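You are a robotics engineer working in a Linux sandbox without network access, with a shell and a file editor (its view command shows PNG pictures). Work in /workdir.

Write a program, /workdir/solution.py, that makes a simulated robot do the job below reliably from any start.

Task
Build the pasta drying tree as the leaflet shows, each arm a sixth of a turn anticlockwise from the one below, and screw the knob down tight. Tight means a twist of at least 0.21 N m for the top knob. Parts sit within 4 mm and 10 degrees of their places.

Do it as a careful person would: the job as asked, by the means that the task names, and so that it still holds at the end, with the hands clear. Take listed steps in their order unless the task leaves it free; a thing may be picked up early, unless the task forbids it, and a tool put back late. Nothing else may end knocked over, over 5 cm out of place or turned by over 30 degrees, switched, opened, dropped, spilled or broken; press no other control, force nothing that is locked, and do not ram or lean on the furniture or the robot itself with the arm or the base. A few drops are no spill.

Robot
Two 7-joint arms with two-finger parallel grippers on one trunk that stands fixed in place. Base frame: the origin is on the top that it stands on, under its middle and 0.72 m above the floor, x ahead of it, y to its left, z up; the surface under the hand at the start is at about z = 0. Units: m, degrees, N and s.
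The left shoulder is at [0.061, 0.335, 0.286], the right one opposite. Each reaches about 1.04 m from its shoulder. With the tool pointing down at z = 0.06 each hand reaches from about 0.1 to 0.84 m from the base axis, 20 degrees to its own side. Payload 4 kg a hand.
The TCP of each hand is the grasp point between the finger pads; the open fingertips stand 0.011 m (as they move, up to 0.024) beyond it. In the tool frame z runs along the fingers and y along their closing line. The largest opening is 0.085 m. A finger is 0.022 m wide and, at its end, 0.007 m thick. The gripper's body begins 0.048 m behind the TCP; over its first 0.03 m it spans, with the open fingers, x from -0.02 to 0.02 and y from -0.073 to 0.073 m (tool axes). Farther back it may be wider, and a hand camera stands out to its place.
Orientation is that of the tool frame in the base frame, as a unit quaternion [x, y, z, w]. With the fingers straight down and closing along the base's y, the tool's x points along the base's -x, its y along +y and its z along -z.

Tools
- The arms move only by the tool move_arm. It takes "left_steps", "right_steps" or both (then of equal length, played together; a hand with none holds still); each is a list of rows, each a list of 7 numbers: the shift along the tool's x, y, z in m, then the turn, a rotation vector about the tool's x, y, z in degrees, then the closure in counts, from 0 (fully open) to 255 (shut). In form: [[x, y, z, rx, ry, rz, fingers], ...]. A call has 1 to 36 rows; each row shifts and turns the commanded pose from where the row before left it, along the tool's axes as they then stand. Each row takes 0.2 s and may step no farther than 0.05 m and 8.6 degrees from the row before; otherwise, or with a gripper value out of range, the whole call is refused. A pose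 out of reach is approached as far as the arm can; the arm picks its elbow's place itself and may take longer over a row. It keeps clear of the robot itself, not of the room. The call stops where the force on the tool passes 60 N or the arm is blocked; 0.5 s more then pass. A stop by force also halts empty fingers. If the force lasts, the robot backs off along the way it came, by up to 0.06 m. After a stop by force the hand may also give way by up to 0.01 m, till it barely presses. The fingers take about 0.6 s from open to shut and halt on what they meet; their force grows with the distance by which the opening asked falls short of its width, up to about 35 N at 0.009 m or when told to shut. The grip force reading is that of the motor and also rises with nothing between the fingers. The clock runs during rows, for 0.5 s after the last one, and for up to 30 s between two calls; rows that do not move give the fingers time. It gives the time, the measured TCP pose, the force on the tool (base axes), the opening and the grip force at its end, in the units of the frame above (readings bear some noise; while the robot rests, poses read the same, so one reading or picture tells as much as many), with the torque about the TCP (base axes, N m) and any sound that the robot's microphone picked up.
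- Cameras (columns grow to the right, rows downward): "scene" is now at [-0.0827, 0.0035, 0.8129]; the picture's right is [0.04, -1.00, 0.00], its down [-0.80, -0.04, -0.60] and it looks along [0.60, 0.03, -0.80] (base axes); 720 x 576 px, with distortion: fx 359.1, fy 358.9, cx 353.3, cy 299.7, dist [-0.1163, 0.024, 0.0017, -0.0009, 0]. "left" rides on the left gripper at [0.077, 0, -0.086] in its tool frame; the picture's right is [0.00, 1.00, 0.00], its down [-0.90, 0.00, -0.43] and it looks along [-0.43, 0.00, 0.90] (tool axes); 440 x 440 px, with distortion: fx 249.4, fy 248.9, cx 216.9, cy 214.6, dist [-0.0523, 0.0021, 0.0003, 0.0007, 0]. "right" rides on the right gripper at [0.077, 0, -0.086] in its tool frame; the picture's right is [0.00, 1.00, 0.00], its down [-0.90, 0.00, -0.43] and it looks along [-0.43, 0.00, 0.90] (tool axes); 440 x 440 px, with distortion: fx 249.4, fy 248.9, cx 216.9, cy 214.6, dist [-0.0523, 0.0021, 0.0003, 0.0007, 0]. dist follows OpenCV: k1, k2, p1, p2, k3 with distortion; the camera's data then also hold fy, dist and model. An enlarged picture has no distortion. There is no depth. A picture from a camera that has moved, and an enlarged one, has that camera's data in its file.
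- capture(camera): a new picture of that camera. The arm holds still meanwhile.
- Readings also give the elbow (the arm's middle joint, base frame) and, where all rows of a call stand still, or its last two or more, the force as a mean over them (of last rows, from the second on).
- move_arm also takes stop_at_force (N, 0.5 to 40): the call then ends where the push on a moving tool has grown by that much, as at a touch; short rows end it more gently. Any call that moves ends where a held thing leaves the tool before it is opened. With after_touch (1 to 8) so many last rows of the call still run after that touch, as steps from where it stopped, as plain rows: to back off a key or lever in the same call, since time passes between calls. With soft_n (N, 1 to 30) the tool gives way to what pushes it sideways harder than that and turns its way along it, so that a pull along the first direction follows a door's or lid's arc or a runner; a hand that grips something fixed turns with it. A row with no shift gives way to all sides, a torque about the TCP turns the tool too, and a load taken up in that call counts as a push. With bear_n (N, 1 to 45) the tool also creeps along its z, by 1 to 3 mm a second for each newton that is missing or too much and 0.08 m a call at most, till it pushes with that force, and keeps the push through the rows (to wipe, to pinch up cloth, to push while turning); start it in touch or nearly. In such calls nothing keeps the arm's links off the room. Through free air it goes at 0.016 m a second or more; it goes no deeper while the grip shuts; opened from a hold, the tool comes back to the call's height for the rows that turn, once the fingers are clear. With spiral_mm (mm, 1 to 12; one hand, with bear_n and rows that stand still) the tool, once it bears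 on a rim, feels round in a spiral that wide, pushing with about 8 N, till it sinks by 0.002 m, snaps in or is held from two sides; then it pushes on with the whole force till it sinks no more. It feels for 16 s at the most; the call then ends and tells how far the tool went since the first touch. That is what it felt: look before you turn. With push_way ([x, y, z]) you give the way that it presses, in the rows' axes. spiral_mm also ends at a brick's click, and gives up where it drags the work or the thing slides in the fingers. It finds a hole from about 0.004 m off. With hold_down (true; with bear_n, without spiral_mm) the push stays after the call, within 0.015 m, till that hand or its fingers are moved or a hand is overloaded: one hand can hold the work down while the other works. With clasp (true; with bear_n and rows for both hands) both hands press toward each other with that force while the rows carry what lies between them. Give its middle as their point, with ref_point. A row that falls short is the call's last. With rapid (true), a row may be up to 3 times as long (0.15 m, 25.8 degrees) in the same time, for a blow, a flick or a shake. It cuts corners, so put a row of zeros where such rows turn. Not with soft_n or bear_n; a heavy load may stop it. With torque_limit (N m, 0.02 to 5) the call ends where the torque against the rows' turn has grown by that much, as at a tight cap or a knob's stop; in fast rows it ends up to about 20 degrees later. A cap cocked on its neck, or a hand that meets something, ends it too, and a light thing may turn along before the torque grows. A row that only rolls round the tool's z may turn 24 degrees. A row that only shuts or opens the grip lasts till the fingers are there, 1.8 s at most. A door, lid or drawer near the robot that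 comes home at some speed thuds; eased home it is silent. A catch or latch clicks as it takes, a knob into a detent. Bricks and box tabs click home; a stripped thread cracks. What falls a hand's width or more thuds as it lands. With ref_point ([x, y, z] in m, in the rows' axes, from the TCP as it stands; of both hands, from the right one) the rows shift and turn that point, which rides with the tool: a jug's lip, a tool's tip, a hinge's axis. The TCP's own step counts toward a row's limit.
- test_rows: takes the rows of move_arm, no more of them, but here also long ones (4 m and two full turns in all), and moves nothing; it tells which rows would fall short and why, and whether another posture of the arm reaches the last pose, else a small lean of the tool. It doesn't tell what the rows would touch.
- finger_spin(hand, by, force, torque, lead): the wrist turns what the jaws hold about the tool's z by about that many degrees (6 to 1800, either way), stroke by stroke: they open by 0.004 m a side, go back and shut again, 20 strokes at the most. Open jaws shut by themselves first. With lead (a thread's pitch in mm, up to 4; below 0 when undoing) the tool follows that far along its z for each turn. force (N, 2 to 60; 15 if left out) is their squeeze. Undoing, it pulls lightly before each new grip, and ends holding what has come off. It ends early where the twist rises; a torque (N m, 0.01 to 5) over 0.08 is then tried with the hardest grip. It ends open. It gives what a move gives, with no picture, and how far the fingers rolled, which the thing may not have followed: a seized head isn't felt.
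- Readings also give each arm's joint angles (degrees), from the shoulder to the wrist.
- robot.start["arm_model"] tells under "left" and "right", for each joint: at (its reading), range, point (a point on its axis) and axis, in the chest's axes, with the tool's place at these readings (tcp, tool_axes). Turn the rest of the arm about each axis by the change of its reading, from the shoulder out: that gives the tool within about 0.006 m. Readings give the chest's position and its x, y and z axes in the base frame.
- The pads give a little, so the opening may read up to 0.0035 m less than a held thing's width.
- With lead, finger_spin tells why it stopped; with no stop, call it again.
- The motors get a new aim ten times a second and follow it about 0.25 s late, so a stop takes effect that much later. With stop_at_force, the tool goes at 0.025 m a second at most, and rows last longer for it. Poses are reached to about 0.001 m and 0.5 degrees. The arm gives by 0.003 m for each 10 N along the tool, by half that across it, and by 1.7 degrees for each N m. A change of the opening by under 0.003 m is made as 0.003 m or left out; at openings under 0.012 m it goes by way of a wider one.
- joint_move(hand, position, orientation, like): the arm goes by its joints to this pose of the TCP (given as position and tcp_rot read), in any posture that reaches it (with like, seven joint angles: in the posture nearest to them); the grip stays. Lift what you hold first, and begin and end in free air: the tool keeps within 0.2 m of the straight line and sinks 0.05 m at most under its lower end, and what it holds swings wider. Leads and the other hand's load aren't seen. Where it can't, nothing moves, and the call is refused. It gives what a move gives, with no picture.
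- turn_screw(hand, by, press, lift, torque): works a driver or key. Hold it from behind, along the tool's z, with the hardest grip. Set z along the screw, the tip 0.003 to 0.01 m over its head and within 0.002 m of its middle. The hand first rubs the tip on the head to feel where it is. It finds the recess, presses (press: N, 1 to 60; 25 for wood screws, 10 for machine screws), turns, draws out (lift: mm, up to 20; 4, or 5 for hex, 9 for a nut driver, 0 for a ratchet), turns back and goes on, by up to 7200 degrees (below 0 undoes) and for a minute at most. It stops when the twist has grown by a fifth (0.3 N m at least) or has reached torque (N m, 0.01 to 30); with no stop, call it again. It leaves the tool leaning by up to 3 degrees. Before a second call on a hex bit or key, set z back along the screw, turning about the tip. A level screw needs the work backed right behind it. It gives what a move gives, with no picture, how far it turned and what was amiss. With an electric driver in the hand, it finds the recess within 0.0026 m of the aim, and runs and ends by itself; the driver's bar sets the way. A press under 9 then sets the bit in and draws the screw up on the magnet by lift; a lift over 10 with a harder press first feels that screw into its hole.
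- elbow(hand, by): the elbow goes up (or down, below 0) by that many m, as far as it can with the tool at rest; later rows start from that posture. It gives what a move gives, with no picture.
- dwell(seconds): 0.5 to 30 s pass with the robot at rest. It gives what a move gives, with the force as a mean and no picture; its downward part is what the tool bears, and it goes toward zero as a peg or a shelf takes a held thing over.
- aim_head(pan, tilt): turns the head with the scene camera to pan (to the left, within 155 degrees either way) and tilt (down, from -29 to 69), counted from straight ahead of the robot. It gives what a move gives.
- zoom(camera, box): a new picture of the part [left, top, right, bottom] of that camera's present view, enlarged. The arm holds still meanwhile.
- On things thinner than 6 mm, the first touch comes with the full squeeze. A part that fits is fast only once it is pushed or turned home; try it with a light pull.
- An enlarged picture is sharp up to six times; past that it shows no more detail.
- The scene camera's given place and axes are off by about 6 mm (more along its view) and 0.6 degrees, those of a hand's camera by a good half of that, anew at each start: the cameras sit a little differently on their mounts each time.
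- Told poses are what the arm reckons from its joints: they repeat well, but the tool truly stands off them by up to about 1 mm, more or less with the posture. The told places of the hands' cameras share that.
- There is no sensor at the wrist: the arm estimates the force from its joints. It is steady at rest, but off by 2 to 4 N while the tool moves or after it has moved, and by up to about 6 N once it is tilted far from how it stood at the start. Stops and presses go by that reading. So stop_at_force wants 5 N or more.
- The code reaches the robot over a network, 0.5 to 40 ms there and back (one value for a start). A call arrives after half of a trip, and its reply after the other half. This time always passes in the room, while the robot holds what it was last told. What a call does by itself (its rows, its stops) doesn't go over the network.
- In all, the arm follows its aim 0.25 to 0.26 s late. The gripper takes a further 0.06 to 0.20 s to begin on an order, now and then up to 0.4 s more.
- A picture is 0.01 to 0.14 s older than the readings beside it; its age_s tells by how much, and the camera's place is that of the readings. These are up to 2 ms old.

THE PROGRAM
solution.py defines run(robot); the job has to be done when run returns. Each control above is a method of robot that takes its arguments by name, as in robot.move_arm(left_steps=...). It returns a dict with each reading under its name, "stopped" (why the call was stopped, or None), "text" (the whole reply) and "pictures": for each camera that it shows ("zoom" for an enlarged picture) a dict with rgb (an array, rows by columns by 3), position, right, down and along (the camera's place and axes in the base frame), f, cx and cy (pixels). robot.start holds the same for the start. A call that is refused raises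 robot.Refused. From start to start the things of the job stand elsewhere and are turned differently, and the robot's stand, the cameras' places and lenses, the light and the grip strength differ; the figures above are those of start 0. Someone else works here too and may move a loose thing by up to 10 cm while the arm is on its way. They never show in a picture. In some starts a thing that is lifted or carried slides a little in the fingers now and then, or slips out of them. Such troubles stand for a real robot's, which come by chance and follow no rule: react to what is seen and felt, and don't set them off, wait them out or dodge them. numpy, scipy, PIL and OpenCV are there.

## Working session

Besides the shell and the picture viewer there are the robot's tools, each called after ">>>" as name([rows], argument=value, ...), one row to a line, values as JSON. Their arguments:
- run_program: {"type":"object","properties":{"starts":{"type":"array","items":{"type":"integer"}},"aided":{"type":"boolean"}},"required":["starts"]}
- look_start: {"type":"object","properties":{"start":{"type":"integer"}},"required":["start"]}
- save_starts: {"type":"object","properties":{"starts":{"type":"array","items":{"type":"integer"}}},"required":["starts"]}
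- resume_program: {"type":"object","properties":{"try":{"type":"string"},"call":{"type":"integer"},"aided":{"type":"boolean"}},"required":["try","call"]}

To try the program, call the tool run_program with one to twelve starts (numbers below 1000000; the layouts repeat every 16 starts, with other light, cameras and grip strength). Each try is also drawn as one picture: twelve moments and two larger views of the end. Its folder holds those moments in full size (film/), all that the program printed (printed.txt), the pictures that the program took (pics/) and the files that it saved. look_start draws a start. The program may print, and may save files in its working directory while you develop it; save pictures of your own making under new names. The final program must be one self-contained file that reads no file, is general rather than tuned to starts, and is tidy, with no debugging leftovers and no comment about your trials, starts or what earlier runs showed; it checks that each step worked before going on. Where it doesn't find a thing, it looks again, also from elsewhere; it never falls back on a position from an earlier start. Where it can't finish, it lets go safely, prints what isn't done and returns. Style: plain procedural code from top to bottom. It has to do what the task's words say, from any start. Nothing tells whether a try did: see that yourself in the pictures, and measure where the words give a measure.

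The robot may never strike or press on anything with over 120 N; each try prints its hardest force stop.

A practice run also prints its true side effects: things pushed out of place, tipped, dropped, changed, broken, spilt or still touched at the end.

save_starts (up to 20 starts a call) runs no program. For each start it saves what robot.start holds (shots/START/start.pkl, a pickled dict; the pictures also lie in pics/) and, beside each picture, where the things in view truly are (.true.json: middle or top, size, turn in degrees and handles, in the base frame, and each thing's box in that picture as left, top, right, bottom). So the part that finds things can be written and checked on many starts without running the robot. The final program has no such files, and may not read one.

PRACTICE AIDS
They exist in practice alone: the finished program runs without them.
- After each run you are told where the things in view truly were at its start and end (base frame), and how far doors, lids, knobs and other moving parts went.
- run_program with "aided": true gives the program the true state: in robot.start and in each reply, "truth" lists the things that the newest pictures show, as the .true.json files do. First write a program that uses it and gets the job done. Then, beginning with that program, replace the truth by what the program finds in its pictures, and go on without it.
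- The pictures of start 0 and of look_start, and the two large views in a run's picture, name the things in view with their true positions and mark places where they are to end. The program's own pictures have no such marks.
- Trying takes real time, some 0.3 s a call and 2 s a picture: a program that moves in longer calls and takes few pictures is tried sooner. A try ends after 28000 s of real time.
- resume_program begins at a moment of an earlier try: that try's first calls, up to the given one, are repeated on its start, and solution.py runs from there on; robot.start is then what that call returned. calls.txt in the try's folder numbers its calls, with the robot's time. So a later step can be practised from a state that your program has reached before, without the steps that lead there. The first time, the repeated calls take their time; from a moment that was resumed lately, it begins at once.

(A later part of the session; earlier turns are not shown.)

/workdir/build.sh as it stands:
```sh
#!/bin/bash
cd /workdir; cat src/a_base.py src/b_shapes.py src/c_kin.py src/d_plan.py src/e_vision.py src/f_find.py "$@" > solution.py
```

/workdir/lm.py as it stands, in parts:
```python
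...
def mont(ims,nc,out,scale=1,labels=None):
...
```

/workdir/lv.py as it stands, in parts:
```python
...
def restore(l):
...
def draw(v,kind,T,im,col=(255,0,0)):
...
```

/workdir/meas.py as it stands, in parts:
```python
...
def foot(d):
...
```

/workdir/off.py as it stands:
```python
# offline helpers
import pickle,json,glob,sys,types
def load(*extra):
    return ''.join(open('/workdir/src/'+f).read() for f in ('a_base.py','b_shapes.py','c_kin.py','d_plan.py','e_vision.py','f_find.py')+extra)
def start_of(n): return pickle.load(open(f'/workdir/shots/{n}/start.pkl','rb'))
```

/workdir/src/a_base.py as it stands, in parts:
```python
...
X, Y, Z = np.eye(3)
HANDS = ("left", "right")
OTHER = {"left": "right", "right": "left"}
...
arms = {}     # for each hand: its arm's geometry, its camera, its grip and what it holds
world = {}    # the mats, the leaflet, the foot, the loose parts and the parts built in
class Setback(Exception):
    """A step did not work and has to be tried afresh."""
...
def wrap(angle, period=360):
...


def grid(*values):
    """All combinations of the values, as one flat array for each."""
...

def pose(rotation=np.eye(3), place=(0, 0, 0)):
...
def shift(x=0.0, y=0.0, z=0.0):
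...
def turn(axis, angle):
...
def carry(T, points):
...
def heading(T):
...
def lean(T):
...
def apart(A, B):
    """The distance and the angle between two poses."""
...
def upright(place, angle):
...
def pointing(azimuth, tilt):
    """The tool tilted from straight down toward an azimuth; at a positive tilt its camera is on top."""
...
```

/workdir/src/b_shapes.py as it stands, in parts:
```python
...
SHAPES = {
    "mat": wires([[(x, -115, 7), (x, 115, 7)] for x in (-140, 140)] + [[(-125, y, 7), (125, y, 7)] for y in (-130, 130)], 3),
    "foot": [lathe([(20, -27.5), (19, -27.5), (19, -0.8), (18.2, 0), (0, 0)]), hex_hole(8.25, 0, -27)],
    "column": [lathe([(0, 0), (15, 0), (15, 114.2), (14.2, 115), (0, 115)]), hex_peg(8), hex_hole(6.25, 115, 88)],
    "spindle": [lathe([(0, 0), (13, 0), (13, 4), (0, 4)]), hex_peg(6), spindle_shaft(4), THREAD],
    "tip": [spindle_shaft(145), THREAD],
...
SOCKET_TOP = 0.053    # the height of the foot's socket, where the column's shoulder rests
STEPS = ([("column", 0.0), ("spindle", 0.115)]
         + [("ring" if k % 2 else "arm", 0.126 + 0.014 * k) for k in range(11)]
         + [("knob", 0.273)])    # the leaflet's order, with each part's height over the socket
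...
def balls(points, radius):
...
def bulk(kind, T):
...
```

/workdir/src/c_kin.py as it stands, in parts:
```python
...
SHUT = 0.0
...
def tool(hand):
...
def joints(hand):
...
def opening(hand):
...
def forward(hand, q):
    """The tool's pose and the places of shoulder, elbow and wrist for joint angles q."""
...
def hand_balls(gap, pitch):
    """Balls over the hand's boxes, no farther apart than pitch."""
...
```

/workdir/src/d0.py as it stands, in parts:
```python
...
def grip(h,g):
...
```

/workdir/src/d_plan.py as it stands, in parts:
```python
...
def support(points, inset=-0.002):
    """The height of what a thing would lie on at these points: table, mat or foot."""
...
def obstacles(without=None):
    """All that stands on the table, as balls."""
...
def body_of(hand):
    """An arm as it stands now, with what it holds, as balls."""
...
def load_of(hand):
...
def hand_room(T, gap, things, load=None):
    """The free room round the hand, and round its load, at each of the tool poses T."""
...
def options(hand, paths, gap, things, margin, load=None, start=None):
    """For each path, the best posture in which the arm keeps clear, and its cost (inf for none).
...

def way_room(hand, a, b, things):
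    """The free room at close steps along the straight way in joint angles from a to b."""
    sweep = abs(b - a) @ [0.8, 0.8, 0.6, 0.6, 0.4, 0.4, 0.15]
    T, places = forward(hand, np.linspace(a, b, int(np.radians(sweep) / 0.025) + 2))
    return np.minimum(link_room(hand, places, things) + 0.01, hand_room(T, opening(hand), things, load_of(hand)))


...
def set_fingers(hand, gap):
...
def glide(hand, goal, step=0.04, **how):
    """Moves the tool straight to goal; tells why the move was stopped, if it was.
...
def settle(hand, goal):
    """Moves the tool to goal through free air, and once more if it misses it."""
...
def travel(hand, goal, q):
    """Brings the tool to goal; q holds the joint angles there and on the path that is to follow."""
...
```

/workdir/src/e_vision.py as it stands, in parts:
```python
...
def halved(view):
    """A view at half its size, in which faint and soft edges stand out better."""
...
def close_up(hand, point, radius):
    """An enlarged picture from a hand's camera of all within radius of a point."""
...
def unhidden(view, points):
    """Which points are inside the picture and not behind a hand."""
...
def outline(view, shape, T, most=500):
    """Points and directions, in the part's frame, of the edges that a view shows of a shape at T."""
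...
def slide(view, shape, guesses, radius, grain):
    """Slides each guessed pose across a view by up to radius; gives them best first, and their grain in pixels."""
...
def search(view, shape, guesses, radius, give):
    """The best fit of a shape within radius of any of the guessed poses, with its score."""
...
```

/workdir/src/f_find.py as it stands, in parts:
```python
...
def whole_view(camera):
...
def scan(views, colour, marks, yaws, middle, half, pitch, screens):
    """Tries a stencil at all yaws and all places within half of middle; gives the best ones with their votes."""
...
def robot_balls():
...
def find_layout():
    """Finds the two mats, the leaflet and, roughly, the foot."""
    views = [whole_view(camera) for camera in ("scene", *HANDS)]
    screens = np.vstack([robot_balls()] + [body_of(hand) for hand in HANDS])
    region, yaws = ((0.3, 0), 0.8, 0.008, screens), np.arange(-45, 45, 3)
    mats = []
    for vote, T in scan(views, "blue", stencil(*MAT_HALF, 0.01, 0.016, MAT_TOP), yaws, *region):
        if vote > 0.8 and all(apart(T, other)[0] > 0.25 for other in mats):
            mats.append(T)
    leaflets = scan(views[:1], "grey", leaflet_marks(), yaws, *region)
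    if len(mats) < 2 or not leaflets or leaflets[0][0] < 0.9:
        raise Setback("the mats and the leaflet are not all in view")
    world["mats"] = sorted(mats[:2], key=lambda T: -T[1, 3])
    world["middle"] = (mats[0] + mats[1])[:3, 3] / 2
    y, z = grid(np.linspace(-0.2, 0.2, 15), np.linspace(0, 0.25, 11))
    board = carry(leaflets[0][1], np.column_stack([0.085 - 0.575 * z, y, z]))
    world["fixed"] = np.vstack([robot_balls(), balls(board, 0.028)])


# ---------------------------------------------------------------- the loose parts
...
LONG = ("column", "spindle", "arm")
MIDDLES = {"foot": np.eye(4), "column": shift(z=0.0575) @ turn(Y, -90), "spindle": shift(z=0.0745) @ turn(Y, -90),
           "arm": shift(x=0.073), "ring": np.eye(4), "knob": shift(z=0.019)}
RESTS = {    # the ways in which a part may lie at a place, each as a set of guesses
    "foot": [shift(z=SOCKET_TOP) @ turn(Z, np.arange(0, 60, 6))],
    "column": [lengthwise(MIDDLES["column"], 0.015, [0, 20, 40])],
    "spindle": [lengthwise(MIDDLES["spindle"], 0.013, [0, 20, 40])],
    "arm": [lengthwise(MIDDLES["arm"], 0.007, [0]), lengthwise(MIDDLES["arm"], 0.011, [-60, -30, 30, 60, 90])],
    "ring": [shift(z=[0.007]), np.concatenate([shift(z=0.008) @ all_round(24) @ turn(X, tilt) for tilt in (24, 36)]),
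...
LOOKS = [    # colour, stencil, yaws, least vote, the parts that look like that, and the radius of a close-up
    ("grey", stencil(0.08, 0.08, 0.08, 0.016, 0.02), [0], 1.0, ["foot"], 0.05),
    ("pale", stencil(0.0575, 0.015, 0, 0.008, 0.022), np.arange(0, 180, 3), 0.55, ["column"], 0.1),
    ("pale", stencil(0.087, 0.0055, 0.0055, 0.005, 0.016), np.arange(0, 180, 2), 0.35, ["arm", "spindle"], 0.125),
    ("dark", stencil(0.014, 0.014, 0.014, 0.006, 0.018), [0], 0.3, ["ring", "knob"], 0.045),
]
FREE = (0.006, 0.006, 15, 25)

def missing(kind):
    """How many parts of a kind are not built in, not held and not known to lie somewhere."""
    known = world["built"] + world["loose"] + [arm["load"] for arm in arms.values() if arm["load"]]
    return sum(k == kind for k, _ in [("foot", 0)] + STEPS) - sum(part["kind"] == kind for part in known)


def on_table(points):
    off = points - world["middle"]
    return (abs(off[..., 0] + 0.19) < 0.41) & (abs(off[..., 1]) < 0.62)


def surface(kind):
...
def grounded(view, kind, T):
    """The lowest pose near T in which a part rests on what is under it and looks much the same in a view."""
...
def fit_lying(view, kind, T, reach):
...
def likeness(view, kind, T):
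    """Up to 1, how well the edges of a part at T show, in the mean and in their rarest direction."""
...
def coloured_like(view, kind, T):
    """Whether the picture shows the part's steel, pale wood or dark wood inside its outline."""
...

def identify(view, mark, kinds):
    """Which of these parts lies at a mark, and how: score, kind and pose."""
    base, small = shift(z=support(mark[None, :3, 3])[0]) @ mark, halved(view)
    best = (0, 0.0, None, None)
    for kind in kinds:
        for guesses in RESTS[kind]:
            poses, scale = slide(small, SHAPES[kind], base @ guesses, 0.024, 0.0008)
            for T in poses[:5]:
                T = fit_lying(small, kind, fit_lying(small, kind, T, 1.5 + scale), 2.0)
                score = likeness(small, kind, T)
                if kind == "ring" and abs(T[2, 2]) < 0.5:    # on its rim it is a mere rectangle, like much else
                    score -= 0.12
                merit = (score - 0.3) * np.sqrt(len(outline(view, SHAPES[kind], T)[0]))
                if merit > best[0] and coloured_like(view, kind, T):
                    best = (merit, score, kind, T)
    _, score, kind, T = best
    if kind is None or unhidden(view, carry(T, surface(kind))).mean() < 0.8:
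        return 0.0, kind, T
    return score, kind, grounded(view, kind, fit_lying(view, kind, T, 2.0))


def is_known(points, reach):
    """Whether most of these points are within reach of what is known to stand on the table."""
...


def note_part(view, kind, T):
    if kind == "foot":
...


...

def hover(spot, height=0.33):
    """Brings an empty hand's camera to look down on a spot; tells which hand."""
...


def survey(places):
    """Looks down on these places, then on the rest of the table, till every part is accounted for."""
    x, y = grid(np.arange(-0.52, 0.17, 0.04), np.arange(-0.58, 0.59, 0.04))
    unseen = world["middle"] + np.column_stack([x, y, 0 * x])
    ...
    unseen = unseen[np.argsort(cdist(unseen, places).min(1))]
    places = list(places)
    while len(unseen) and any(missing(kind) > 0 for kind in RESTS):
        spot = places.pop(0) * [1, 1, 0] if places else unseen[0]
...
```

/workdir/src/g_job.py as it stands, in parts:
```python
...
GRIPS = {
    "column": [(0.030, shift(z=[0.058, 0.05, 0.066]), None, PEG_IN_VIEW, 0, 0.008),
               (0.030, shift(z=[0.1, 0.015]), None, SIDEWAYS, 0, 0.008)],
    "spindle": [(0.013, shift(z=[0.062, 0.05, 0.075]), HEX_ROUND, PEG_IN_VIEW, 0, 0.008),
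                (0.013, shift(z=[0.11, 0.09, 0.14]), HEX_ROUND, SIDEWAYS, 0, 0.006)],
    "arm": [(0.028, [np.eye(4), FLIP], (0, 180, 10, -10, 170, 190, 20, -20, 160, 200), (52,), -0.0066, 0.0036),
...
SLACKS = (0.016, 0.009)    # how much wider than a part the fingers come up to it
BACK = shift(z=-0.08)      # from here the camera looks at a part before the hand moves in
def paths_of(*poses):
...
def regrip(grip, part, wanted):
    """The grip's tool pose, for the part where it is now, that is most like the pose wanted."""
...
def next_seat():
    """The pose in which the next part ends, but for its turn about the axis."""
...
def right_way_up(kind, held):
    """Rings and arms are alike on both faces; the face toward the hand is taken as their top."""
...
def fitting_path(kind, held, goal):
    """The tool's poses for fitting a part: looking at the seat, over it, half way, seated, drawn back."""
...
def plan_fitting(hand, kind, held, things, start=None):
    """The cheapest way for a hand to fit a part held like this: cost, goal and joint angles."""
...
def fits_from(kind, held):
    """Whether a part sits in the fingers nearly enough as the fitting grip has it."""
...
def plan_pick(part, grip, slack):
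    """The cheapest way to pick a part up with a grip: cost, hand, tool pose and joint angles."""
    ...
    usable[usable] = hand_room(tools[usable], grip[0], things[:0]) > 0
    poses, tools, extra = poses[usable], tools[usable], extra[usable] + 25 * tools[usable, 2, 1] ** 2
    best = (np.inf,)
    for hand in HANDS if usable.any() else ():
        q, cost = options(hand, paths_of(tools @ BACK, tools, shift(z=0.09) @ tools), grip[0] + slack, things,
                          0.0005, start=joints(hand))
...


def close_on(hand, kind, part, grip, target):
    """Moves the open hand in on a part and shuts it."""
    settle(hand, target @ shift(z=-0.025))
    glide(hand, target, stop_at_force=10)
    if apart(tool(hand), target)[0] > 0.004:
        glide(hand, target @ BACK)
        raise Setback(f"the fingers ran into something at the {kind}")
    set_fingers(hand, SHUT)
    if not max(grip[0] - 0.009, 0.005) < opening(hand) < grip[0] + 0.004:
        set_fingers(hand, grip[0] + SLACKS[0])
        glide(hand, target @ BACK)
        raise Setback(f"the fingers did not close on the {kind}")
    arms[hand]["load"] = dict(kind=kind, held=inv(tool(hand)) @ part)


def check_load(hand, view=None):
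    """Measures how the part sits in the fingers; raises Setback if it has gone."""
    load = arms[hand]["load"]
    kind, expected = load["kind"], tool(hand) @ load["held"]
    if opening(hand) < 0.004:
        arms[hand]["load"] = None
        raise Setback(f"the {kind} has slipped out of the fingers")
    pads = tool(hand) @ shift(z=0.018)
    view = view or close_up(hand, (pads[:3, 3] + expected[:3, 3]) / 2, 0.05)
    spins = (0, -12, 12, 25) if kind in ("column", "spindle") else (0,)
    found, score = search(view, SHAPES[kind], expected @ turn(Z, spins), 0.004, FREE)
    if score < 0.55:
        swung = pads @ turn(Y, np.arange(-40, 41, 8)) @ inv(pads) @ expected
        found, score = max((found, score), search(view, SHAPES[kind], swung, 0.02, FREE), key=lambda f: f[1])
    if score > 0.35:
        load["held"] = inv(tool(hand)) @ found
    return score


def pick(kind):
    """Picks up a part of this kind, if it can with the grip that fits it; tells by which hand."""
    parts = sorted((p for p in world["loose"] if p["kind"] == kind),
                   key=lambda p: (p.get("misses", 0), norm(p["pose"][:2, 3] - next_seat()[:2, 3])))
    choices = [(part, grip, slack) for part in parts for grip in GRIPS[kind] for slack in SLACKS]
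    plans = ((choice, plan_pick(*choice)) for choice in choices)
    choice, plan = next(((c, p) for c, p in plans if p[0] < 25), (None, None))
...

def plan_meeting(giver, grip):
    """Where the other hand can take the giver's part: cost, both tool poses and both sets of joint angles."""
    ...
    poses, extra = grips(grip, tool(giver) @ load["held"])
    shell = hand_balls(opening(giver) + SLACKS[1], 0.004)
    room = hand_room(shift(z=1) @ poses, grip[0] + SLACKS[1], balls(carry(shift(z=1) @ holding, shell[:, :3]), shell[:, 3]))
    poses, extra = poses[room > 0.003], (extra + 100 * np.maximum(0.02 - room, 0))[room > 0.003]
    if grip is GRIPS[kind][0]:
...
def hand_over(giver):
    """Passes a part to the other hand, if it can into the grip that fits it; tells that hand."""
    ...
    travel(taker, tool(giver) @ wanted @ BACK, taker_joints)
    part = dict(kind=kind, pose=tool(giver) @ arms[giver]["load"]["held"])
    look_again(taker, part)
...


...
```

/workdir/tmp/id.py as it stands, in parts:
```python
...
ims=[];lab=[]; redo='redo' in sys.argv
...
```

```bash
cd /workdir && tail -8 runs/013_start0/printed.txt | cut -c1-520; echo; tail -22 runs/014_start0/printed.txt | cut -c1-420; cat src/e5.py src/e6.py
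```

```text
held left [-0.1 -0.1 -0.3] lean 0.3 head 3.7 0.77 0.0317
  [387] 586.1 picked left [0.6272, 0.4865, 0.1327] F [-1.0, 0.1, -2.1] M [0.2, -0.13, -0.03] gap 0.0317  
held left [ 0.  -0.1  0.3] lean 0.1 head 0.2 0.85 0.0317
  [397] 602.8 rest 4.7 left [0.5942, 0.1468, 0.3655] F [-0.7, 0.5, -0.8] M [-0.09, -0.06, 0.06] gap 0.0317 stopped in row 2 (left hand): the force on the tool changed by as much as was asked; the commanded pose now lies on the row's line, as far along as the tool got ["stopped in row 2 (left hand): the force on the tool changed by as much as was asked; the commanded pose now lies on the row's line, as far along as the tool got"]
aim [ 0.5 -0.2  0. ] lean 0.0 head 14.8
  [398] 665.5 spin left [0.5945, 0.1487, 0.3638] F [-0.7, -1.3, -1.8] M [0.1, -0.19, 0.0] gap 0.0456  ['fingers rolled: 860.0', 'strokes: 6']
  [400] 724.9 spin left [0.5946, 0.1479, 0.3625] F [0.6, -0.6, -1.9] M [0.12, -0.03, 0.05] gap 0.0456  ['fingers rolled: 720.0', 'strokes: 5']
  [402] 793.3 spin left [0.5939, 0.1504, 0.3628] F [-0.1, 0.0, -1.7] M [0.0, -0.23, 0.07] gap 0.0456 the twist at the wrist rose to the torque asked for ['fingers rolled: 673.0', 'strokes: 6', 'stopped: the twist at the wrist rose to the torque asked for']

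([('foot', 100.0, 0.027), ('column', -144.0, 0.098), ('spindle', -141.0, 0.243), ('knob', 13.0, 0.345)], [-145.0, 153.0, 95.0, 37.0, -22.0, -80.0])
  [404] 805.5 spin 0.15 left [0.5939, 0.1503, 0.3625] F [-1.0, 0.3, -1.5] M [-0.2, -0.28, 0.03] gap 0.0456 the twist at the wrist rose to the torque asked for ['fingers rolled: 12.0', 'strokes: 2', 'stopped: the twist at the wrist rose to the torque asked for']
([('foot', 100.0, 0.027), ('column', -144.0, 0.098), ('spindle', -147.0, 0.243), ('knob', 5.0, 0.345)], [-151.0, 147.0, 89.0, 31.0, -28.0, -86.0])
  [406] 817.8 spin 0.21 left [0.5946, 0.1498, 0.3629] F [-1.6, 0.1, -0.6] M [-0.14, -0.27, -0.02] gap 0.0456 the twist at the wrist rose to the torque asked for ['fingers rolled: 9.0', 'strokes: 2', 'stopped: the twist at the wrist rose to the torque asked for']
([('foot', 100.0, 0.027), ('column', -144.0, 0.098), ('spindle', -142.0, 0.243), ('knob', 8.0, 0.345)], [-146.0, 152.0, 93.0, 35.0, -24.0, -82.0])
  [408] 830.4 spin 0.25 left [0.5941, 0.1492, 0.363] F [-0.5, -0.8, -2.2] M [0.15, -0.23, 0.08] gap 0.0456 the twist at the wrist rose to the torque asked for ['fingers rolled: 19.0', 'strokes: 2', 'stopped: the twist at the wrist rose to the torque asked for']
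([('foot', 100.0, 0.027), ('column', -144.0, 0.098), ('spindle', -142.0, 0.243), ('knob', 6.0, 0.345)], [-146.0, 152.0, 93.0, 35.0, -24.0, -81.0])
  [410] 843.4 spin 0.30 left [0.5941, 0.1488, 0.3629] F [-0.9, -0.4, -0.9] M [-0.1, -0.1, -0.02] gap 0.0456 the twist at the wrist rose to the torque asked for ['fingers rolled: 23.0', 'strokes: 2', 'stopped: the twist at the wrist rose to the torque asked for']
([('foot', 100.0, 0.027), ('column', -138.0, 0.098), ('spindle', -133.0, 0.243), ('knob', 13.0, 0.345)], [-137.0, 161.0, 103.0, 44.0, -14.0, -72.0])
  [412] 865.0 spin 0.35 left [0.5945, 0.1487, 0.3633] F [-1.5, -0.1, -1.7] M [-0.03, -0.25, 0.08] gap 0.0461 the twist at the wrist rose to the torque asked for ['fingers rolled: 49.0', 'strokes: 2', 'stopped: the twist at the wrist rose to the torque asked for']
([('foot', 100.0, 0.027), ('column', -136.0, 0.098), ('spindle', -130.0, 0.243), ('knob', 14.0, 0.345)], [-135.0, 163.0, 105.0, 47.0, -12.0, -70.0])
  [414] 883.5 spin 0.42 left [0.5938, 0.1475, 0.3643] F [-0.6, -1.2, -2.1] M [0.05, -0.1, 0.09] gap 0.0456  ['fingers rolled: 120.0', 'strokes: 3']
([('foot', 100.0, 0.027), ('column', -136.0, 0.098), ('spindle', 164.0, 0.243), ('knob', -55.0, 0.345)], [159.0, 97.0, 39.0, -19.0, -78.0, -136.0])
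  [416] 907.4 spin 0.50 left [0.5941, 0.147, 0.3649] F [-0.2, -0.3, -1.7] M [-0.05, -0.18, 0.02] gap 0.0467  ['fingers rolled: 120.0', 'strokes: 2']
([('foot', 100.0, 0.027), ('column', -144.0, 0.098), ('spindle', 30.0, 0.243), ('knob', 170.0, 0.345)], [25.0, -37.0, -95.0, -153.0, 148.0, 91.0])
  [418] 931.4 spin 0.65 left [0.5948, 0.1471, 0.3649] F [-0.9, -0.6, -1.7] M [-0.07, -0.2, 0.08] gap 0.0461  ['fingers rolled: 120.0', 'strokes: 2']
([('foot', 100.0, 0.027), ('column', -136.0, 0.098), ('spindle', -11.0, 0.243), ('knob', 127.0, 0.345)], [-16.0, -78.0, -136.0, 166.0, 108.0, 50.0])
  [420] 953.9 spin 0.80 left [0.5951, 0.1466, 0.3652] F [-1.3, -0.3, -1.7] M [0.01, -0.18, -0.08] gap 0.0461  ['fingers rolled: 120.0', 'strokes: 2']
([('foot', 100.0, 0.027), ('column', -136.0, 0.098), ('spindle', -11.0, 0.243), ('knob', 126.0, 0.344)], [-16.0, -78.0, -136.0, 166.0, 107.0, 50.0])
def run(robot):
    setup(robot); world['loose']=[]
    h='left'; arms[h]['asked']=0
    rnd=np.random.default_rng(3); R=[]
    make_way('right',chain((.5,-.3,.3),(.5,.3,.3),.2,.05))
    things=np.vstack([obstacles(),body_of('right')])
    n=0
    while n<45:
        T=pose(Rotation.random(random_state=rnd.integers(1e6)).as_matrix(),rnd.uniform([.4,-.1,.15],[.65,.55,.45]))
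        if T[2,2]>0.2: continue
        q,c=options(h,T[None,None],.03,things,.04,None,joints(h))
        if not c[0]<6: continue
        b=exact(h,q[0,0],T); a=joints(h)
        if way_room(h,a,b,things).min()<.03: continue
        P=forward(h,np.linspace(a,b,9))[0][:,:3,3]
        bulge=norm(P-np.linspace(P[0],P[-1],9),axis=1).max(); sink=min(P[0,2],P[-1,2])-P[:,2].min()
        if bulge>.12 or sink>.03: continue
        n+=1; t=now['readings']['time']
        try:
            note(robot.joint_move(hand=h,position=P[-1].tolist(),like=b.tolist(),orientation=Rotation.from_matrix(T[:3,:3]).as_quat().tolist())); r='ok %.1fs off %s'%(now['readings']['time']-t,abs(joints(h)-b).max().round(1))
        except robot.Refused as e: r='REFUSED'
        print(a.round().astype(int),b.round().astype(int),round(bulge,2),round(sink,3),round(norm(P[-1]-P[0]),2),r)
def yaws():
    t=now['robot'].capture(camera='scene')['truth']
    return [(x['name'].split()[-1],x['yaw'],x['centre'][2]) for x in t if x['name'].split()[-1] in('knob','spindle','column','foot')],[x['yaw'] for x in t if x['name']=='drying arm']
def run(robot):
  try:
    p=resume(robot); h='left'; print(yaws())
    for tq in (0.15,0.21,0.25,0.3,0.35,0.42,0.5,0.65,0.8):
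        note(p.finger_spin(hand=h,by=120,force=15,torque=tq,lead=1)); say(h,'spin %.2f'%tq); print(yaws())
  finally: save()
```

```bash
cd /workdir && cat > tmp/p1.py <<'E'
exec(open('/workdir/tmp/id.py').read().split("ims=[];lab")[0])
L=pickle.load(open('runs/013_start0/log.pkl','rb')); ims=[];lab=[]
for i,l in enumerate(L):
    if len(l['fits'])==1 and l['fits'][0]['radius']==.004 and l['fits'][0]['guesses'][0][2,3]>.17 and abs(l['fits'][0]['guesses'][0][0,3]-.594)<.003 and abs(l['fits'][0]['guesses'][0][1,3]-.147)<.003:
        f=l['fits'][0]; v=restore(l); g=f['guesses']; k=f['kind']; o='ring' if k=='arm' else 'arm'; out=[]
        for vv in (v,halved(v)):
            give=(.002,.002,5,8)
            T,s=search(vv,SHAPES[k],g,.003,give); T2,s2=search(vv,SHAPES[o],g@shift(z=.014)@turn(Z,60),.003,give); T3,s3=search(vv,SHAPES[k],g@shift(z=.014),.003,give)
            out.append('true %.2f/%.2f dz%.1f lean%.0f | next %.2f/%.2f dz%.1f | high %.2f dz%.1f'%(s,likeness(vv,k,T),(T[2,3]-g[0,2,3])*1000,lean(T),s2,likeness(vv,o,T2),(T2[2,3]-g[0,2,3]-.014)*1000,s3,(T3[2,3]-g[0,2,3]-.014)*1000))
        print(i,k,'   ##   '.join(out)); im=l['rgb'].copy(); draw(v,k,T,im); ims.append(im); lab.append(str(i))
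mont(ims[:12],6,'tmp/a.png',.6,lab)
E
python3 tmp/p1.py
```

```text
3 arm true 0.58/0.55 dz1.2 lean4 | next 0.21/0.21 dz0.4 | high 0.17 dz-1.5   ##   true 0.51/0.45 dz1.7 lean6 | next 0.33/0.33 dz-0.0 | high 0.23 dz-2.1
7 ring true 0.66/0.58 dz0.4 lean4 | next 0.23/0.18 dz-1.6 | high 0.18 dz-1.6   ##   true 0.67/0.58 dz0.9 lean3 | next 0.26/0.21 dz-2.2 | high 0.24 dz-2.3
12 arm true 0.43/0.37 dz1.5 lean3 | next 0.29/0.27 dz-0.7 | high 0.28 dz-6.3   ##   true 0.47/0.40 dz1.8 lean4 | next 0.34/0.30 dz-1.4 | high 0.47 dz-8.3
16 ring true 0.64/0.55 dz1.0 lean6 | next 0.18/0.12 dz-2.8 | high 0.16 dz-1.0   ##   true 0.69/0.61 dz1.0 lean5 | next 0.25/0.19 dz-3.1 | high 0.24 dz-0.7
21 arm true 0.54/0.53 dz1.1 lean6 | next 0.29/0.26 dz-0.4 | high 0.31 dz-1.4   ##   true 0.45/0.40 dz1.6 lean1 | next 0.37/0.34 dz-2.3 | high 0.39 dz-4.3
25 ring true 0.66/0.60 dz1.1 lean6 | next 0.17/0.14 dz-0.1 | high 0.37 dz-5.4   ##   true 0.68/0.60 dz0.9 lean5 | next 0.24/0.19 dz-1.1 | high 0.48 dz-7.1
29 arm true 0.60/0.53 dz1.3 lean4 | next 0.23/0.22 dz1.0 | high 0.19 dz1.5   ##   true 0.53/0.47 dz2.0 lean5 | next 0.29/0.27 dz0.0 | high 0.19 dz1.0
33 ring true 0.67/0.58 dz0.8 lean4 | next 0.13/0.13 dz-1.5 | high 0.18 dz2.2   ##   true 0.68/0.59 dz0.7 lean4 | next 0.19/0.19 dz-2.0 | high 0.24 dz2.1
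38 arm true 0.54/0.54 dz1.9 lean4 | next 0.21/0.15 dz-1.1 | high 0.16 dz-3.7   ##   true 0.53/0.51 dz2.2 lean5 | next 0.33/0.32 dz-1.1 | high 0.27 dz-0.3
42 ring true 0.65/0.54 dz0.7 lean4 | next 0.19/0.19 dz-1.8 | high 0.21 dz-2.0   ##   true 0.65/0.53 dz0.7 lean4 | next 0.25/0.25 dz-0.8 | high 0.27 dz-2.7
49 arm true 0.72/0.70 dz3.2 lean5 | next 0.25/0.25 dz0.0 | high 0.22 dz-2.3   ##   true 0.68/0.68 dz3.3 lean5 | next 0.32/0.32 dz0.6 | high 0.39 dz-4.0
```

View /workdir/tmp/a.png

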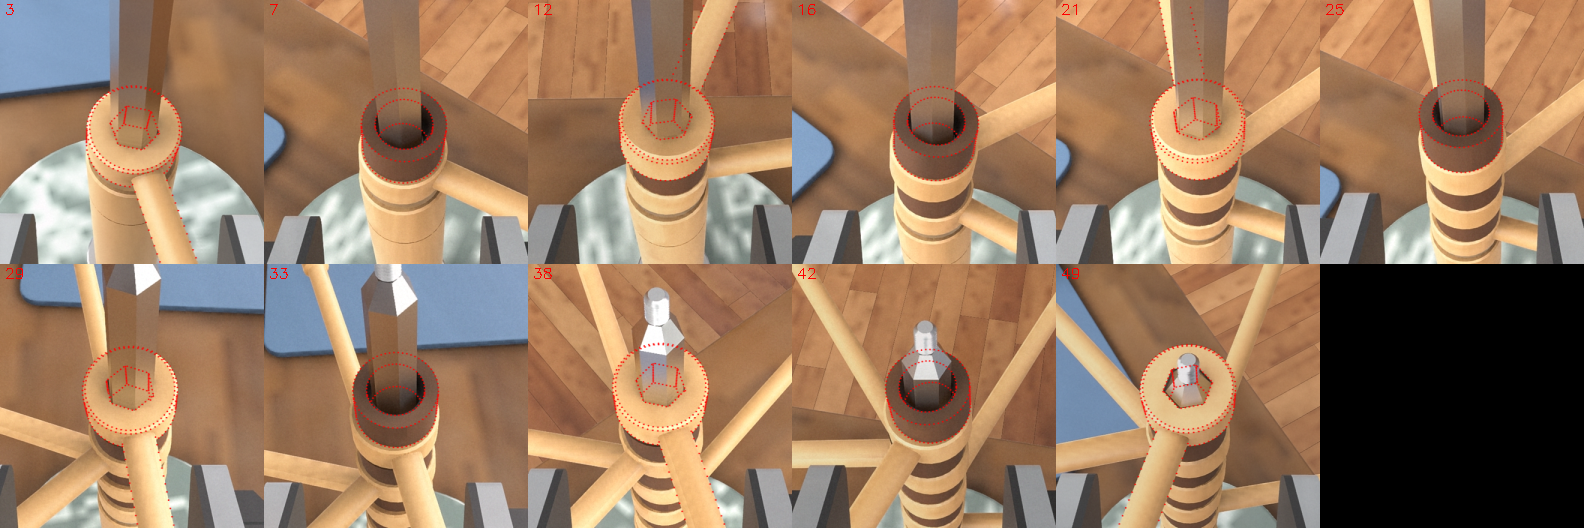

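```bash
cd /workdir && python3 - <<'E'
def sub(f,a,b,n=1):
    s=open(f).read(); assert a in s,(f,a); open(f,'w').write(s.replace(a,b,n))
# ---- finding
f='src/f_find.py'
s=open(f).read()
a=s.index('def missing('); b=s.index('def on_table(')
s=s[:a]+'''def misses(part):
    """How often a hand has come up empty at the place of a loose part."""
    body = bulk(part["kind"], part["pose"])[:, :3]
    return sum(norm(body - T[:3, 3], axis=1).min() < 0.035 for T in world["misses"])


def missing(kind):
    """How many parts of a kind are not built in, not held and not known to lie somewhere."""
    known = (world["built"] + [part for part in world["loose"] if misses(part) < 2]
             + [arm["load"] for arm in arms.values() if arm["load"]])
    return sum(k == kind for k, _ in [("foot", 0)] + STEPS) - sum(part["kind"] == kind for part in known)


def doubt(place):
    """Forgets the loose parts round a place, so that the next survey looks there."""
    world["loose"] = [p for p in world["loose"] if norm((p["pose"] @ MIDDLES[p["kind"]])[:2, 3] - place[:2]) > 0.13]
    world["doubts"].append(place)


'''+s[b:]
a=s.index('def identify('); b=s.index('def is_known(')
s=s[:a]+'''def resting_at(place, kinds):
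    """The ways in which parts of these kinds may lie at a place, as pairs of a kind and guesses."""
    base = shift(z=support(place[None, :3, 3])[0]) @ place
    return [(kind, base @ guesses) for kind in kinds for guesses in RESTS[kind]]


def identify(view, candidates, radius):
    """Which of the candidates, slid by up to radius, a view shows: score, kind and pose."""
    small, best = halved(view), (0, 0.0, None, None)
    for kind, guesses in candidates:
        poses, scale = slide(small, SHAPES[kind], guesses, radius, 0.0008)
        for T in poses[:5]:
            T = fit_lying(small, kind, fit_lying(small, kind, T, 1.5 + scale), 2.0)
            score = likeness(small, kind, T)
            if kind == "ring" and abs(T[2, 2]) < 0.5:    # on its rim it is a mere rectangle, like much else
                score -= 0.12
            merit = (score - 0.25) * np.sqrt(len(outline(view, SHAPES[kind], T)[0]))
            if merit > best[0] and coloured_like(view, kind, T):
                best = (merit, score, kind, T)
    _, score, kind, T = best
    return score, kind, grounded(view, kind, fit_lying(view, kind, T, 2.0)) if kind else None


'''+s[b:]
a=s.index('def note_part('); b=s.index('def hover(')
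s=s[:a]+'''def note_part(hand, mark, kinds, radius):
    """Takes a close look at a mark and notes the part that lies there; tells whether there is one."""
    view = close_up(hand, mark[:3, 3] + 0.02 * Z, radius)
    score, kind, T = identify(view, resting_at(mark, kinds), 0.024)
    if score < (0.47 if kind == "spindle" else 0.52) or unhidden(view, carry(T, surface(kind))).mean() < 0.8:
        return False
    if kind == "foot":
        world["built"].append(dict(kind=kind, pose=upright([*T[:2, 3], SOCKET_TOP], heading(T))))
    elif not is_known(bulk(kind, T)[:, :3], 0):
        world["loose"].append(dict(kind=kind, pose=T))
    return True


def look_over(hand):
    """Measures the mat under a hand's camera, and notes the parts in view that are not known yet."""
    view, spot = whole_view(hand), tool(hand)[:2, 3]
    colours = np.log(view["smooth"].reshape(-1, 3) + 4)
    world["wood"] = np.median(colours[colours[:, 0] - colours[:, 2] > 0.3], 0)
    for i, mat in enumerate(world["mats"]):
        if norm(mat[:2, 3] - spot) < 0.2 and len(outline(view, SHAPES["mat"], mat)[0]) > 200:
            T, score = search(view, SHAPES["mat"], mat @ turn(Z, [0, -2, 2, -4, 4]), 0.025, (0.02, 0.0003, 0.02, 3))
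            if score > 0.5:
                world["mats"][i] = upright(T[:3, 3] * [1, 1, 0], heading(T))
    screens = np.vstack([world["fixed"]] + [body_of(h) for h in HANDS]
                        + [bulk(p["kind"], p["pose"]) for p in world["built"][1:]])
    for colour, marks, yaws, least, kinds, radius in LOOKS:
        blanks = 0
        wanted = any(missing(kind) > 0 for kind in kinds)
        for vote, mark in scan([view], colour, marks, yaws, spot, 0.4, 0.0025, screens) if wanted else ():
            points = carry(mark, marks[marks[:, 3] > 0, :3])
            if vote < least or blanks > 4 or all(missing(kind) <= 0 for kind in kinds):
                break
            if on_table(points).all() and unhidden(view, points).all() and ("foot" in kinds or not is_known(points, 0.006)):
                blanks += not note_part(hand, mark, kinds, radius)
    return view


'''+s[b:]
s=s.replace('''def survey(places):
    """Looks down on these places, then on the rest of the table, till every part is accounted for."""
''','''def survey():
    """Looks down on the places in doubt, then on the rest of the table, till every part is accounted for."""
    places = world["doubts"] or [T[:3, 3] for T in world["mats"]]
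    world["doubts"] = []
''').replace('''    places = list(places)
''','')
s=s.replace('''    """Finds the two mats, the leaflet and, roughly, the foot."""''','''    """Finds the two mats and the leaflet."""''')
s=s.replace('''    world["fixed"] = np.vstack([robot_balls(), balls(board, 0.028)])
''','''    world["fixed"] = np.vstack([robot_balls(), balls(board, 0.028)])
    world["doubts"] = [T[:3, 3] for T in world["mats"]] + [world["middle"]]
''')
open(f,'w').write(s)

# ---- planning
f='src/d_plan.py'
sub(f,'''def way_room(hand, a, b, things):
    """The free room at close steps along the straight way in joint angles from a to b."""
    sweep = abs(b - a) @ [0.8, 0.8, 0.6, 0.6, 0.4, 0.4, 0.15]
    T, places = forward(hand, np.linspace(a, b, int(np.radians(sweep) / 0.025) + 2))''','''def way_room(hand, a, b, things):
    """The free room along the straight way in joint angles from a to b, at steps that are closest at its ends."""
    sweep = abs(b - a) @ [0.8, 0.8, 0.6, 0.6, 0.4, 0.4, 0.15]
    share = np.linspace(0, 1, int(np.radians(sweep) / 0.02) + 2)
    T, places = forward(hand, a + np.outer(share - 0.12 * np.sin(2 * np.pi * share), b - a))''')
s=open(f).read()
s=s.rstrip('\n')+'''


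def get_clear(hand):
    """Draws a hand up or back if it is close to anything."""
    things = np.vstack([obstacles(), body_of(OTHER[hand])])

    def room(poses):
        return hand_room(poses, opening(hand), things, load_of(hand))

    T, steps = tool(hand), np.linspace(0.015, 0.075, 5)
    if room(T[None])[0] < 0.015:
        way = max([shift(z=steps) @ T, T @ shift(z=-steps)], key=lambda poses: np.minimum(room(poses), 0.02).sum())
        glide(hand, way[-1], step=0.015)


'''
open(f,'w').write(s)

# ---- the job
f='src/g_job.py'
s=open(f).read()
s=s.replace('''    poses, tools, extra = poses[usable], tools[usable], extra[usable] + 25 * tools[usable, 2, 1] ** 2
''','''    poses, tools, extra = poses[usable], tools[usable], extra[usable] + 25 * tools[usable, 2, 1] ** 2
    for T in world["misses"]:
        extra += 5 * np.exp(-norm((tools - T)[:, :3, :3], axis=(1, 2)) ** 2 - (norm((tools - T)[:, :3, 3], axis=1) / 0.03) ** 2)
''')
a=s.index('def close_on('); b=s.index('def plan_meeting(')
s=s[:a]+'''def close_on(hand, kind, part, grip, target):
    """Moves the open hand in on a part and shuts it."""
    ready, gap = tool(hand), arms[hand]["asked"]
    settle(hand, target @ shift(z=-0.025))
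    glide(hand, target, stop_at_force=10)
    if apart(tool(hand), target)[0] > 0.004:
        glide(hand, ready)
        raise Setback(f"the fingers ran into something at the {kind}")
    set_fingers(hand, SHUT)
    if not max(grip[0] - 0.009, 0.005) < opening(hand) < grip[0] + 0.004:
        set_fingers(hand, max(gap, opening(hand) + 0.004))
        glide(hand, ready)
        raise Setback(f"the fingers did not close on the {kind}")
    arms[hand]["load"] = dict(kind=kind, held=inv(tool(hand)) @ part, gap=opening(hand))


def let_go(hand, slack=SLACKS[0], back=0.07):
    set_fingers(hand, max(opening(hand), arms[hand]["load"]["gap"]) + slack)
    arms[hand]["load"] = None
    glide(hand, tool(hand) @ shift(z=-back), step=0.02)


def holds(hand):
    return opening(hand) > max(arms[hand]["load"]["gap"] - 0.005, 0.004)


def check_load(hand, view=None):
    """Measures how the part sits in the fingers; gives the score of that."""
    load = arms[hand]["load"]
    kind, expected = load["kind"], tool(hand) @ load["held"]
    if opening(hand) < 0.004:
        raise Setback(f"the {kind} has slipped out of the fingers")
    pads = tool(hand) @ shift(z=0.018)
    view = view or close_up(hand, (pads[:3, 3] + expected[:3, 3]) / 2, 0.05)
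    spins = (0, -12, 12, 25) if kind in ("column", "spindle") else (0,)
    found, score = search(view, SHAPES[kind], expected @ turn(Z, spins), 0.005, FREE)
    if score < 0.55:
        swung = pads @ turn(Y, np.arange(-42, 43, 6)) @ inv(pads) @ expected
        found, score = max((found, score), search(view, SHAPES[kind], swung, 0.02, FREE), key=lambda f: f[1])
    if score > 0.35:
        load["held"] = inv(tool(hand)) @ found
    return score


def look_again(hand, part, target):
    """Measures anew, from close by, how a part lies that a hand is about to pick up."""
    kind, T = part["kind"], part["pose"]
    middle = T @ MIDDLES[kind]
    if kind in LONG:
        view = close_up(hand, (middle[:3, 3] + target[:3, 3]) / 2, 0.09)
        candidates = [(kind, middle @ turn(X, [0, -20, 20]) @ inv(MIDDLES[kind]))]
    else:
        view = close_up(hand, middle[:3, 3], 0.045)
        candidates = [(kind, T[None])] + resting_at(shift(*middle[:2, 3]), [kind])
    score, _, T = identify(view, candidates, 0.012)
    if score < 0.42:
        raise Setback(f"the {kind} is not where it was")
    part["pose"] = T


def pick(kind):
    """Picks up a part of this kind, if it can with the grip that fits it; tells by which hand."""
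    parts = sorted((p for p in world["loose"] if p["kind"] == kind),
                   key=lambda p: (misses(p), norm(p["pose"][:2, 3] - next_seat()[:2, 3])))
    choices = [(part, grip, slack) for part in parts for grip in GRIPS[kind] for slack in SLACKS]
    plans = ((choice, plan_pick(*choice)) for choice in choices)
    choice, plan = next(((c, p) for c, p in plans if p[0] < 25), (None, None))
    if not plan:
        for part in parts:
            doubt(part["pose"][:3, 3])
        raise Setback(f"no {kind} is within reach" if parts else f"no {kind} is to be found")
    (part, grip, slack), (_, hand, planned, q) = choice, plan
    set_fingers(hand, grip[0] + slack)
    travel(hand, planned @ BACK, q)
    before = part["pose"]
    try:
        look_again(hand, part, planned)
        target = regrip(grip, part["pose"], pose(place=(part["pose"] - before)[:3, 3]) @ planned)
        room = hand_room(target[None], opening(hand), obstacles(part))[0]
        if room < -0.0015 or apart(target, planned)[1] > 20:
            return pick(kind) if part.setdefault("planned", before) is before else no_grip(kind)
        close_on(hand, kind, part["pose"], grip, target)
        world["loose"] = [p for p in world["loose"] if p is not part]
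        settle(hand, shift(z=0.09) @ tool(hand))
    except Setback:
        world["misses"].append(planned)
        doubt(planned[:3, 3])
        raise
    if grip is GRIPS[kind][0]:
        check_load(hand)
    return hand


def put_down(hand):
    """Lays what a hand holds on a free spot of the table, turned so that it lies as low as it can."""
    kind, held, body = arms[hand]["load"]["kind"], arms[hand]["load"]["held"], load_of(hand)
    x, y, azimuth, tilt = grid(np.arange(-0.15, 0.11, 0.05), np.arange(-0.5, 0.51, 0.05), np.arange(0, 360, 45),
                               np.arange(-60, 61, 4))
    tools = pose(place=world["middle"] + np.column_stack([x, y, 0 * x])) @ pointing(azimuth, tilt)
    tools = tools[norm(tools[:, :2, 3] - tool(hand)[:2, 3], axis=1) < 0.35]
    points = carry(tools, body[:, :3])
    under = support(points, -0.015)
    gaps = (points[..., 2] - body[:, 3] - under).min(1)
    costs = 500 * ((points[..., 2] - under).mean(1) - gaps) + 1000 * np.ptp(under, axis=1)
    tools, things = shift(z=-gaps) @ tools, np.vstack([obstacles(), body_of(OTHER[hand])])
    for some in np.array_split(np.argsort(costs)[:4000], 40):
        free = hand_room(shift(z=0.03) @ tools[some], opening(hand), things + [0, 0, 0.03, 0], body) > 0.025
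        paths = paths_of(shift(z=0.08) @ tools[some], shift(z=0.003) @ tools[some], tools[some] @ BACK)[free]
        q, cost = options(hand, paths, opening(hand) + SLACKS[0], things, 0.0, start=joints(hand)) if free.any() else (0, [np.inf])
        if np.isfinite(min(cost)):
            path = paths[np.argmin(cost)]
            travel(hand, path[0], q[np.argmin(cost)])
            glide(hand, shift(z=-0.006) @ path[1], step=0.01, stop_at_force=7)
            let_go(hand)
            doubt(path[1, :3, 3])
            return
    raise Setback(f"there is no free spot for the {kind}")


'''+s[b:]
a=s.index('    part = dict(kind=kind, pose=tool(giver) @ arms[giver]["load"]["held"])')
s=s[:a]+'''    target, reach = tool(giver) @ wanted, 0.09 if kind in LONG else 0.045
    if check_load(giver, close_up(taker, (2 * target[:3, 3] + tool(giver)[:3, 3]) / 3, reach)) < 0.35:
        raise Setback(f"the {kind} can't be made out in the other hand")
    part = tool(giver) @ arms[giver]["load"]["held"]
    found = regrip(grip, part, target)
    distance, angle = apart(found, target)
    if distance > 0.025 or angle > 20 or hand_room(found[None], opening(taker), shell_of(giver))[0] < 0:
        raise Setback(f"the {kind} has shifted in the fingers")
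    close_on(taker, kind, part, grip, found)
    let_go(giver)
    check_load(taker)
    return taker


# ---------------------------------------------------------------- fitting

def move_tree(change):
    for part in world["built"]:
        part["pose"] = change @ part["pose"]


def sight_seat(hand, kind, goal):
    """Sees the held part and its seat in one picture; gives the goal as corrected by it, and the pose to aim at."""
    below, held = world["built"][-1], tool(hand) @ arms[hand]["load"]["held"]
    if kind in ("column", "spindle"):
        view = close_up(hand, held[:3, 3] - 0.012 * Z, 0.042)
        seen, score = search(view, SHAPES[below["kind"]], below["pose"][None], 0.01, (0.003, 0.0015, 0.7, 4))
        mouth = carry(seen, np.array([[0, 0, 0.115 * (kind == "spindle")]]))[0]
    else:
        spindle = world["built"][2]["pose"]
        view = close_up(hand, (held[:3, 3] + carry(spindle, 0.165 * Z[None])[0]) / 2, 0.045)
        seen, score = search(view, SHAPES["tip"], spindle[None], 0.012, (0.004, 0.0007, 0.5, 3))
        mouth = carry(seen, 0.17 * Z[None])[0]
    if score < 0.35:
        world["tree in doubt"] = True
        raise Setback(f"the seat of the {kind} can't be made out")
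    if check_load(hand, view) < 0.35 or not fits_from(kind, arms[hand]["load"]["held"]):
        raise Setback(f"the {kind} has shifted in the fingers")
    spin = wrap(heading(seen) - heading(goal), 60) * (kind not in ("ring", "knob"))
    found = upright([*mouth[:2], goal[2, 3]], heading(goal) + spin * (kind == "column"))
    move_tree(found @ inv(goal))
    return found, found @ turn(Z, spin / 2 * (kind != "column"))


def lower(hand, aim):
    """Lowers the held part to its seat; tells how high over the seat it came to rest."""
    held = arms[hand]["load"]["held"]
    for height in (max((tool(hand) @ held)[2, 3] - aim[2, 3] - 0.03, 0), -0.002):
        if not holds(hand) or glide(hand, shift(z=height) @ aim @ inv(held), step=0.005, stop_at_force=9):
            break
    return (tool(hand) @ held)[2, 3] - aim[2, 3]


def look_on_tree(hand, kind, aim, heights):
    """Looks for a part on the tree, at these heights over its seat; gives its pose or None."""
    view = close_up(hand, aim[:3, 3] + np.mean(heights) * Z, 0.04 + np.ptp(heights) / 2)
    outer = [s for s in SHAPES[kind] if not s["hole"]]
    guesses = shift(z=heights) @ aim
    found, score = max((search(v, outer, guesses, 0.004, (0.002, 0.003, 5, 8)) for v in (view, halved(view))),
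                       key=lambda f: f[1])
    return found if score > 0.45 and norm(found[:2, 3] - aim[:2, 3]) < 0.007 else None


def fit_part(hand, goal, q):
    """Puts the held part on its seat and lets go of it; the knob it keeps hold of."""
    load = arms[hand]["load"]
    kind = load["kind"]
    load["held"] = right_way_up(kind, load["held"])
    travel(hand, fitting_path(kind, load["held"], goal)[0, 0], q)
    goal, aim = sight_seat(hand, kind, goal)
    _, over, _, seated, drawn_back = fitting_path(kind, load["held"], aim)[0]
    rise = over[2, 3] - seated[2, 3]
    try:
        settle(hand, over)
    except Setback:
        if holds(hand):
            raise
    for _ in range(3):
        rest = lower(hand, aim)
        if holds(hand) and rest > max(rise - 0.027, 0.008):
            glide(hand, over, step=0.01)
            raise Setback(f"the {kind} does not go on")
        if holds(hand) and kind == "knob":
            return goal
        let_go(hand, SLACKS[1], norm(drawn_back[:3, 3] - seated[:3, 3]))
        found = look_on_tree(hand, kind, aim, np.arange(max(rest, 0), max(rest - 0.04, -0.001), -0.006))
        if found is None:
            glide(hand, drawn_back)
            found = look_on_tree(hand, kind, aim, np.arange(0, np.clip(rest, 0.001, 0.05), 0.006))
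        if found is None:
            break
        if found[2, 3] - goal[2, 3] < 0.006 and kind != "knob":
            return goal
        target = regrip(GRIPS[kind][0], found, shift(z=found[2, 3] - goal[2, 3]) @ seated)
        glide(hand, target @ inv(seated) @ drawn_back)
        close_on(hand, kind, found, GRIPS[kind][0], target)
    doubt(goal[:3, 3])
    raise Setback(f"the {kind} is not on its seat")


def add_next_part():
    """Gets the next part into the grip that fits it, and fits it."""
    kind = STEPS[len(world["built"]) - 1][0]
    hand = next((h for h in HANDS if arms[h]["load"]), None) or pick(kind)
    for _ in range(4):
        held = arms[hand]["load"]["held"]
        if fits_from(kind, held):
            cost, goal, q = plan_fitting(hand, kind, held, obstacles(), joints(hand))
            if np.isfinite(cost):
                world["built"].append(dict(kind=kind, pose=fit_part(hand, goal, q)))
                return
        hand = hand_over(hand)
    raise Setback(f"neither hand can fit the {kind}")


'''
s=s.replace('''    shell = hand_balls(opening(giver) + SLACKS[1], 0.004)
    room = hand_room(shift(z=1) @ poses, grip[0] + SLACKS[1], balls(carry(shift(z=1) @ holding, shell[:, :3]), shell[:, 3]))
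''','''    room = hand_room(shift(z=1) @ tool(giver) @ load["held"] @ poses, grip[0] + SLACKS[1], shell_of(giver, SLACKS[1]) + [0, 0, 1, 0])
''')
s=s.replace('''def plan_meeting(''','''def shell_of(hand, slack=0.0):
    """A hand as it stands now, as close-set balls."""
    shell = hand_balls(opening(hand) + slack, 0.004)
    return balls(carry(tool(hand), shell[:, :3]), shell[:, 3])


def plan_meeting(''')
open(f,'w').write(s)
E
grep -n "no_grip" src/*.py
```

```text
src/g_job.py:229:            return pick(kind) if part.setdefault("planned", before) is before else no_grip(kind)
```

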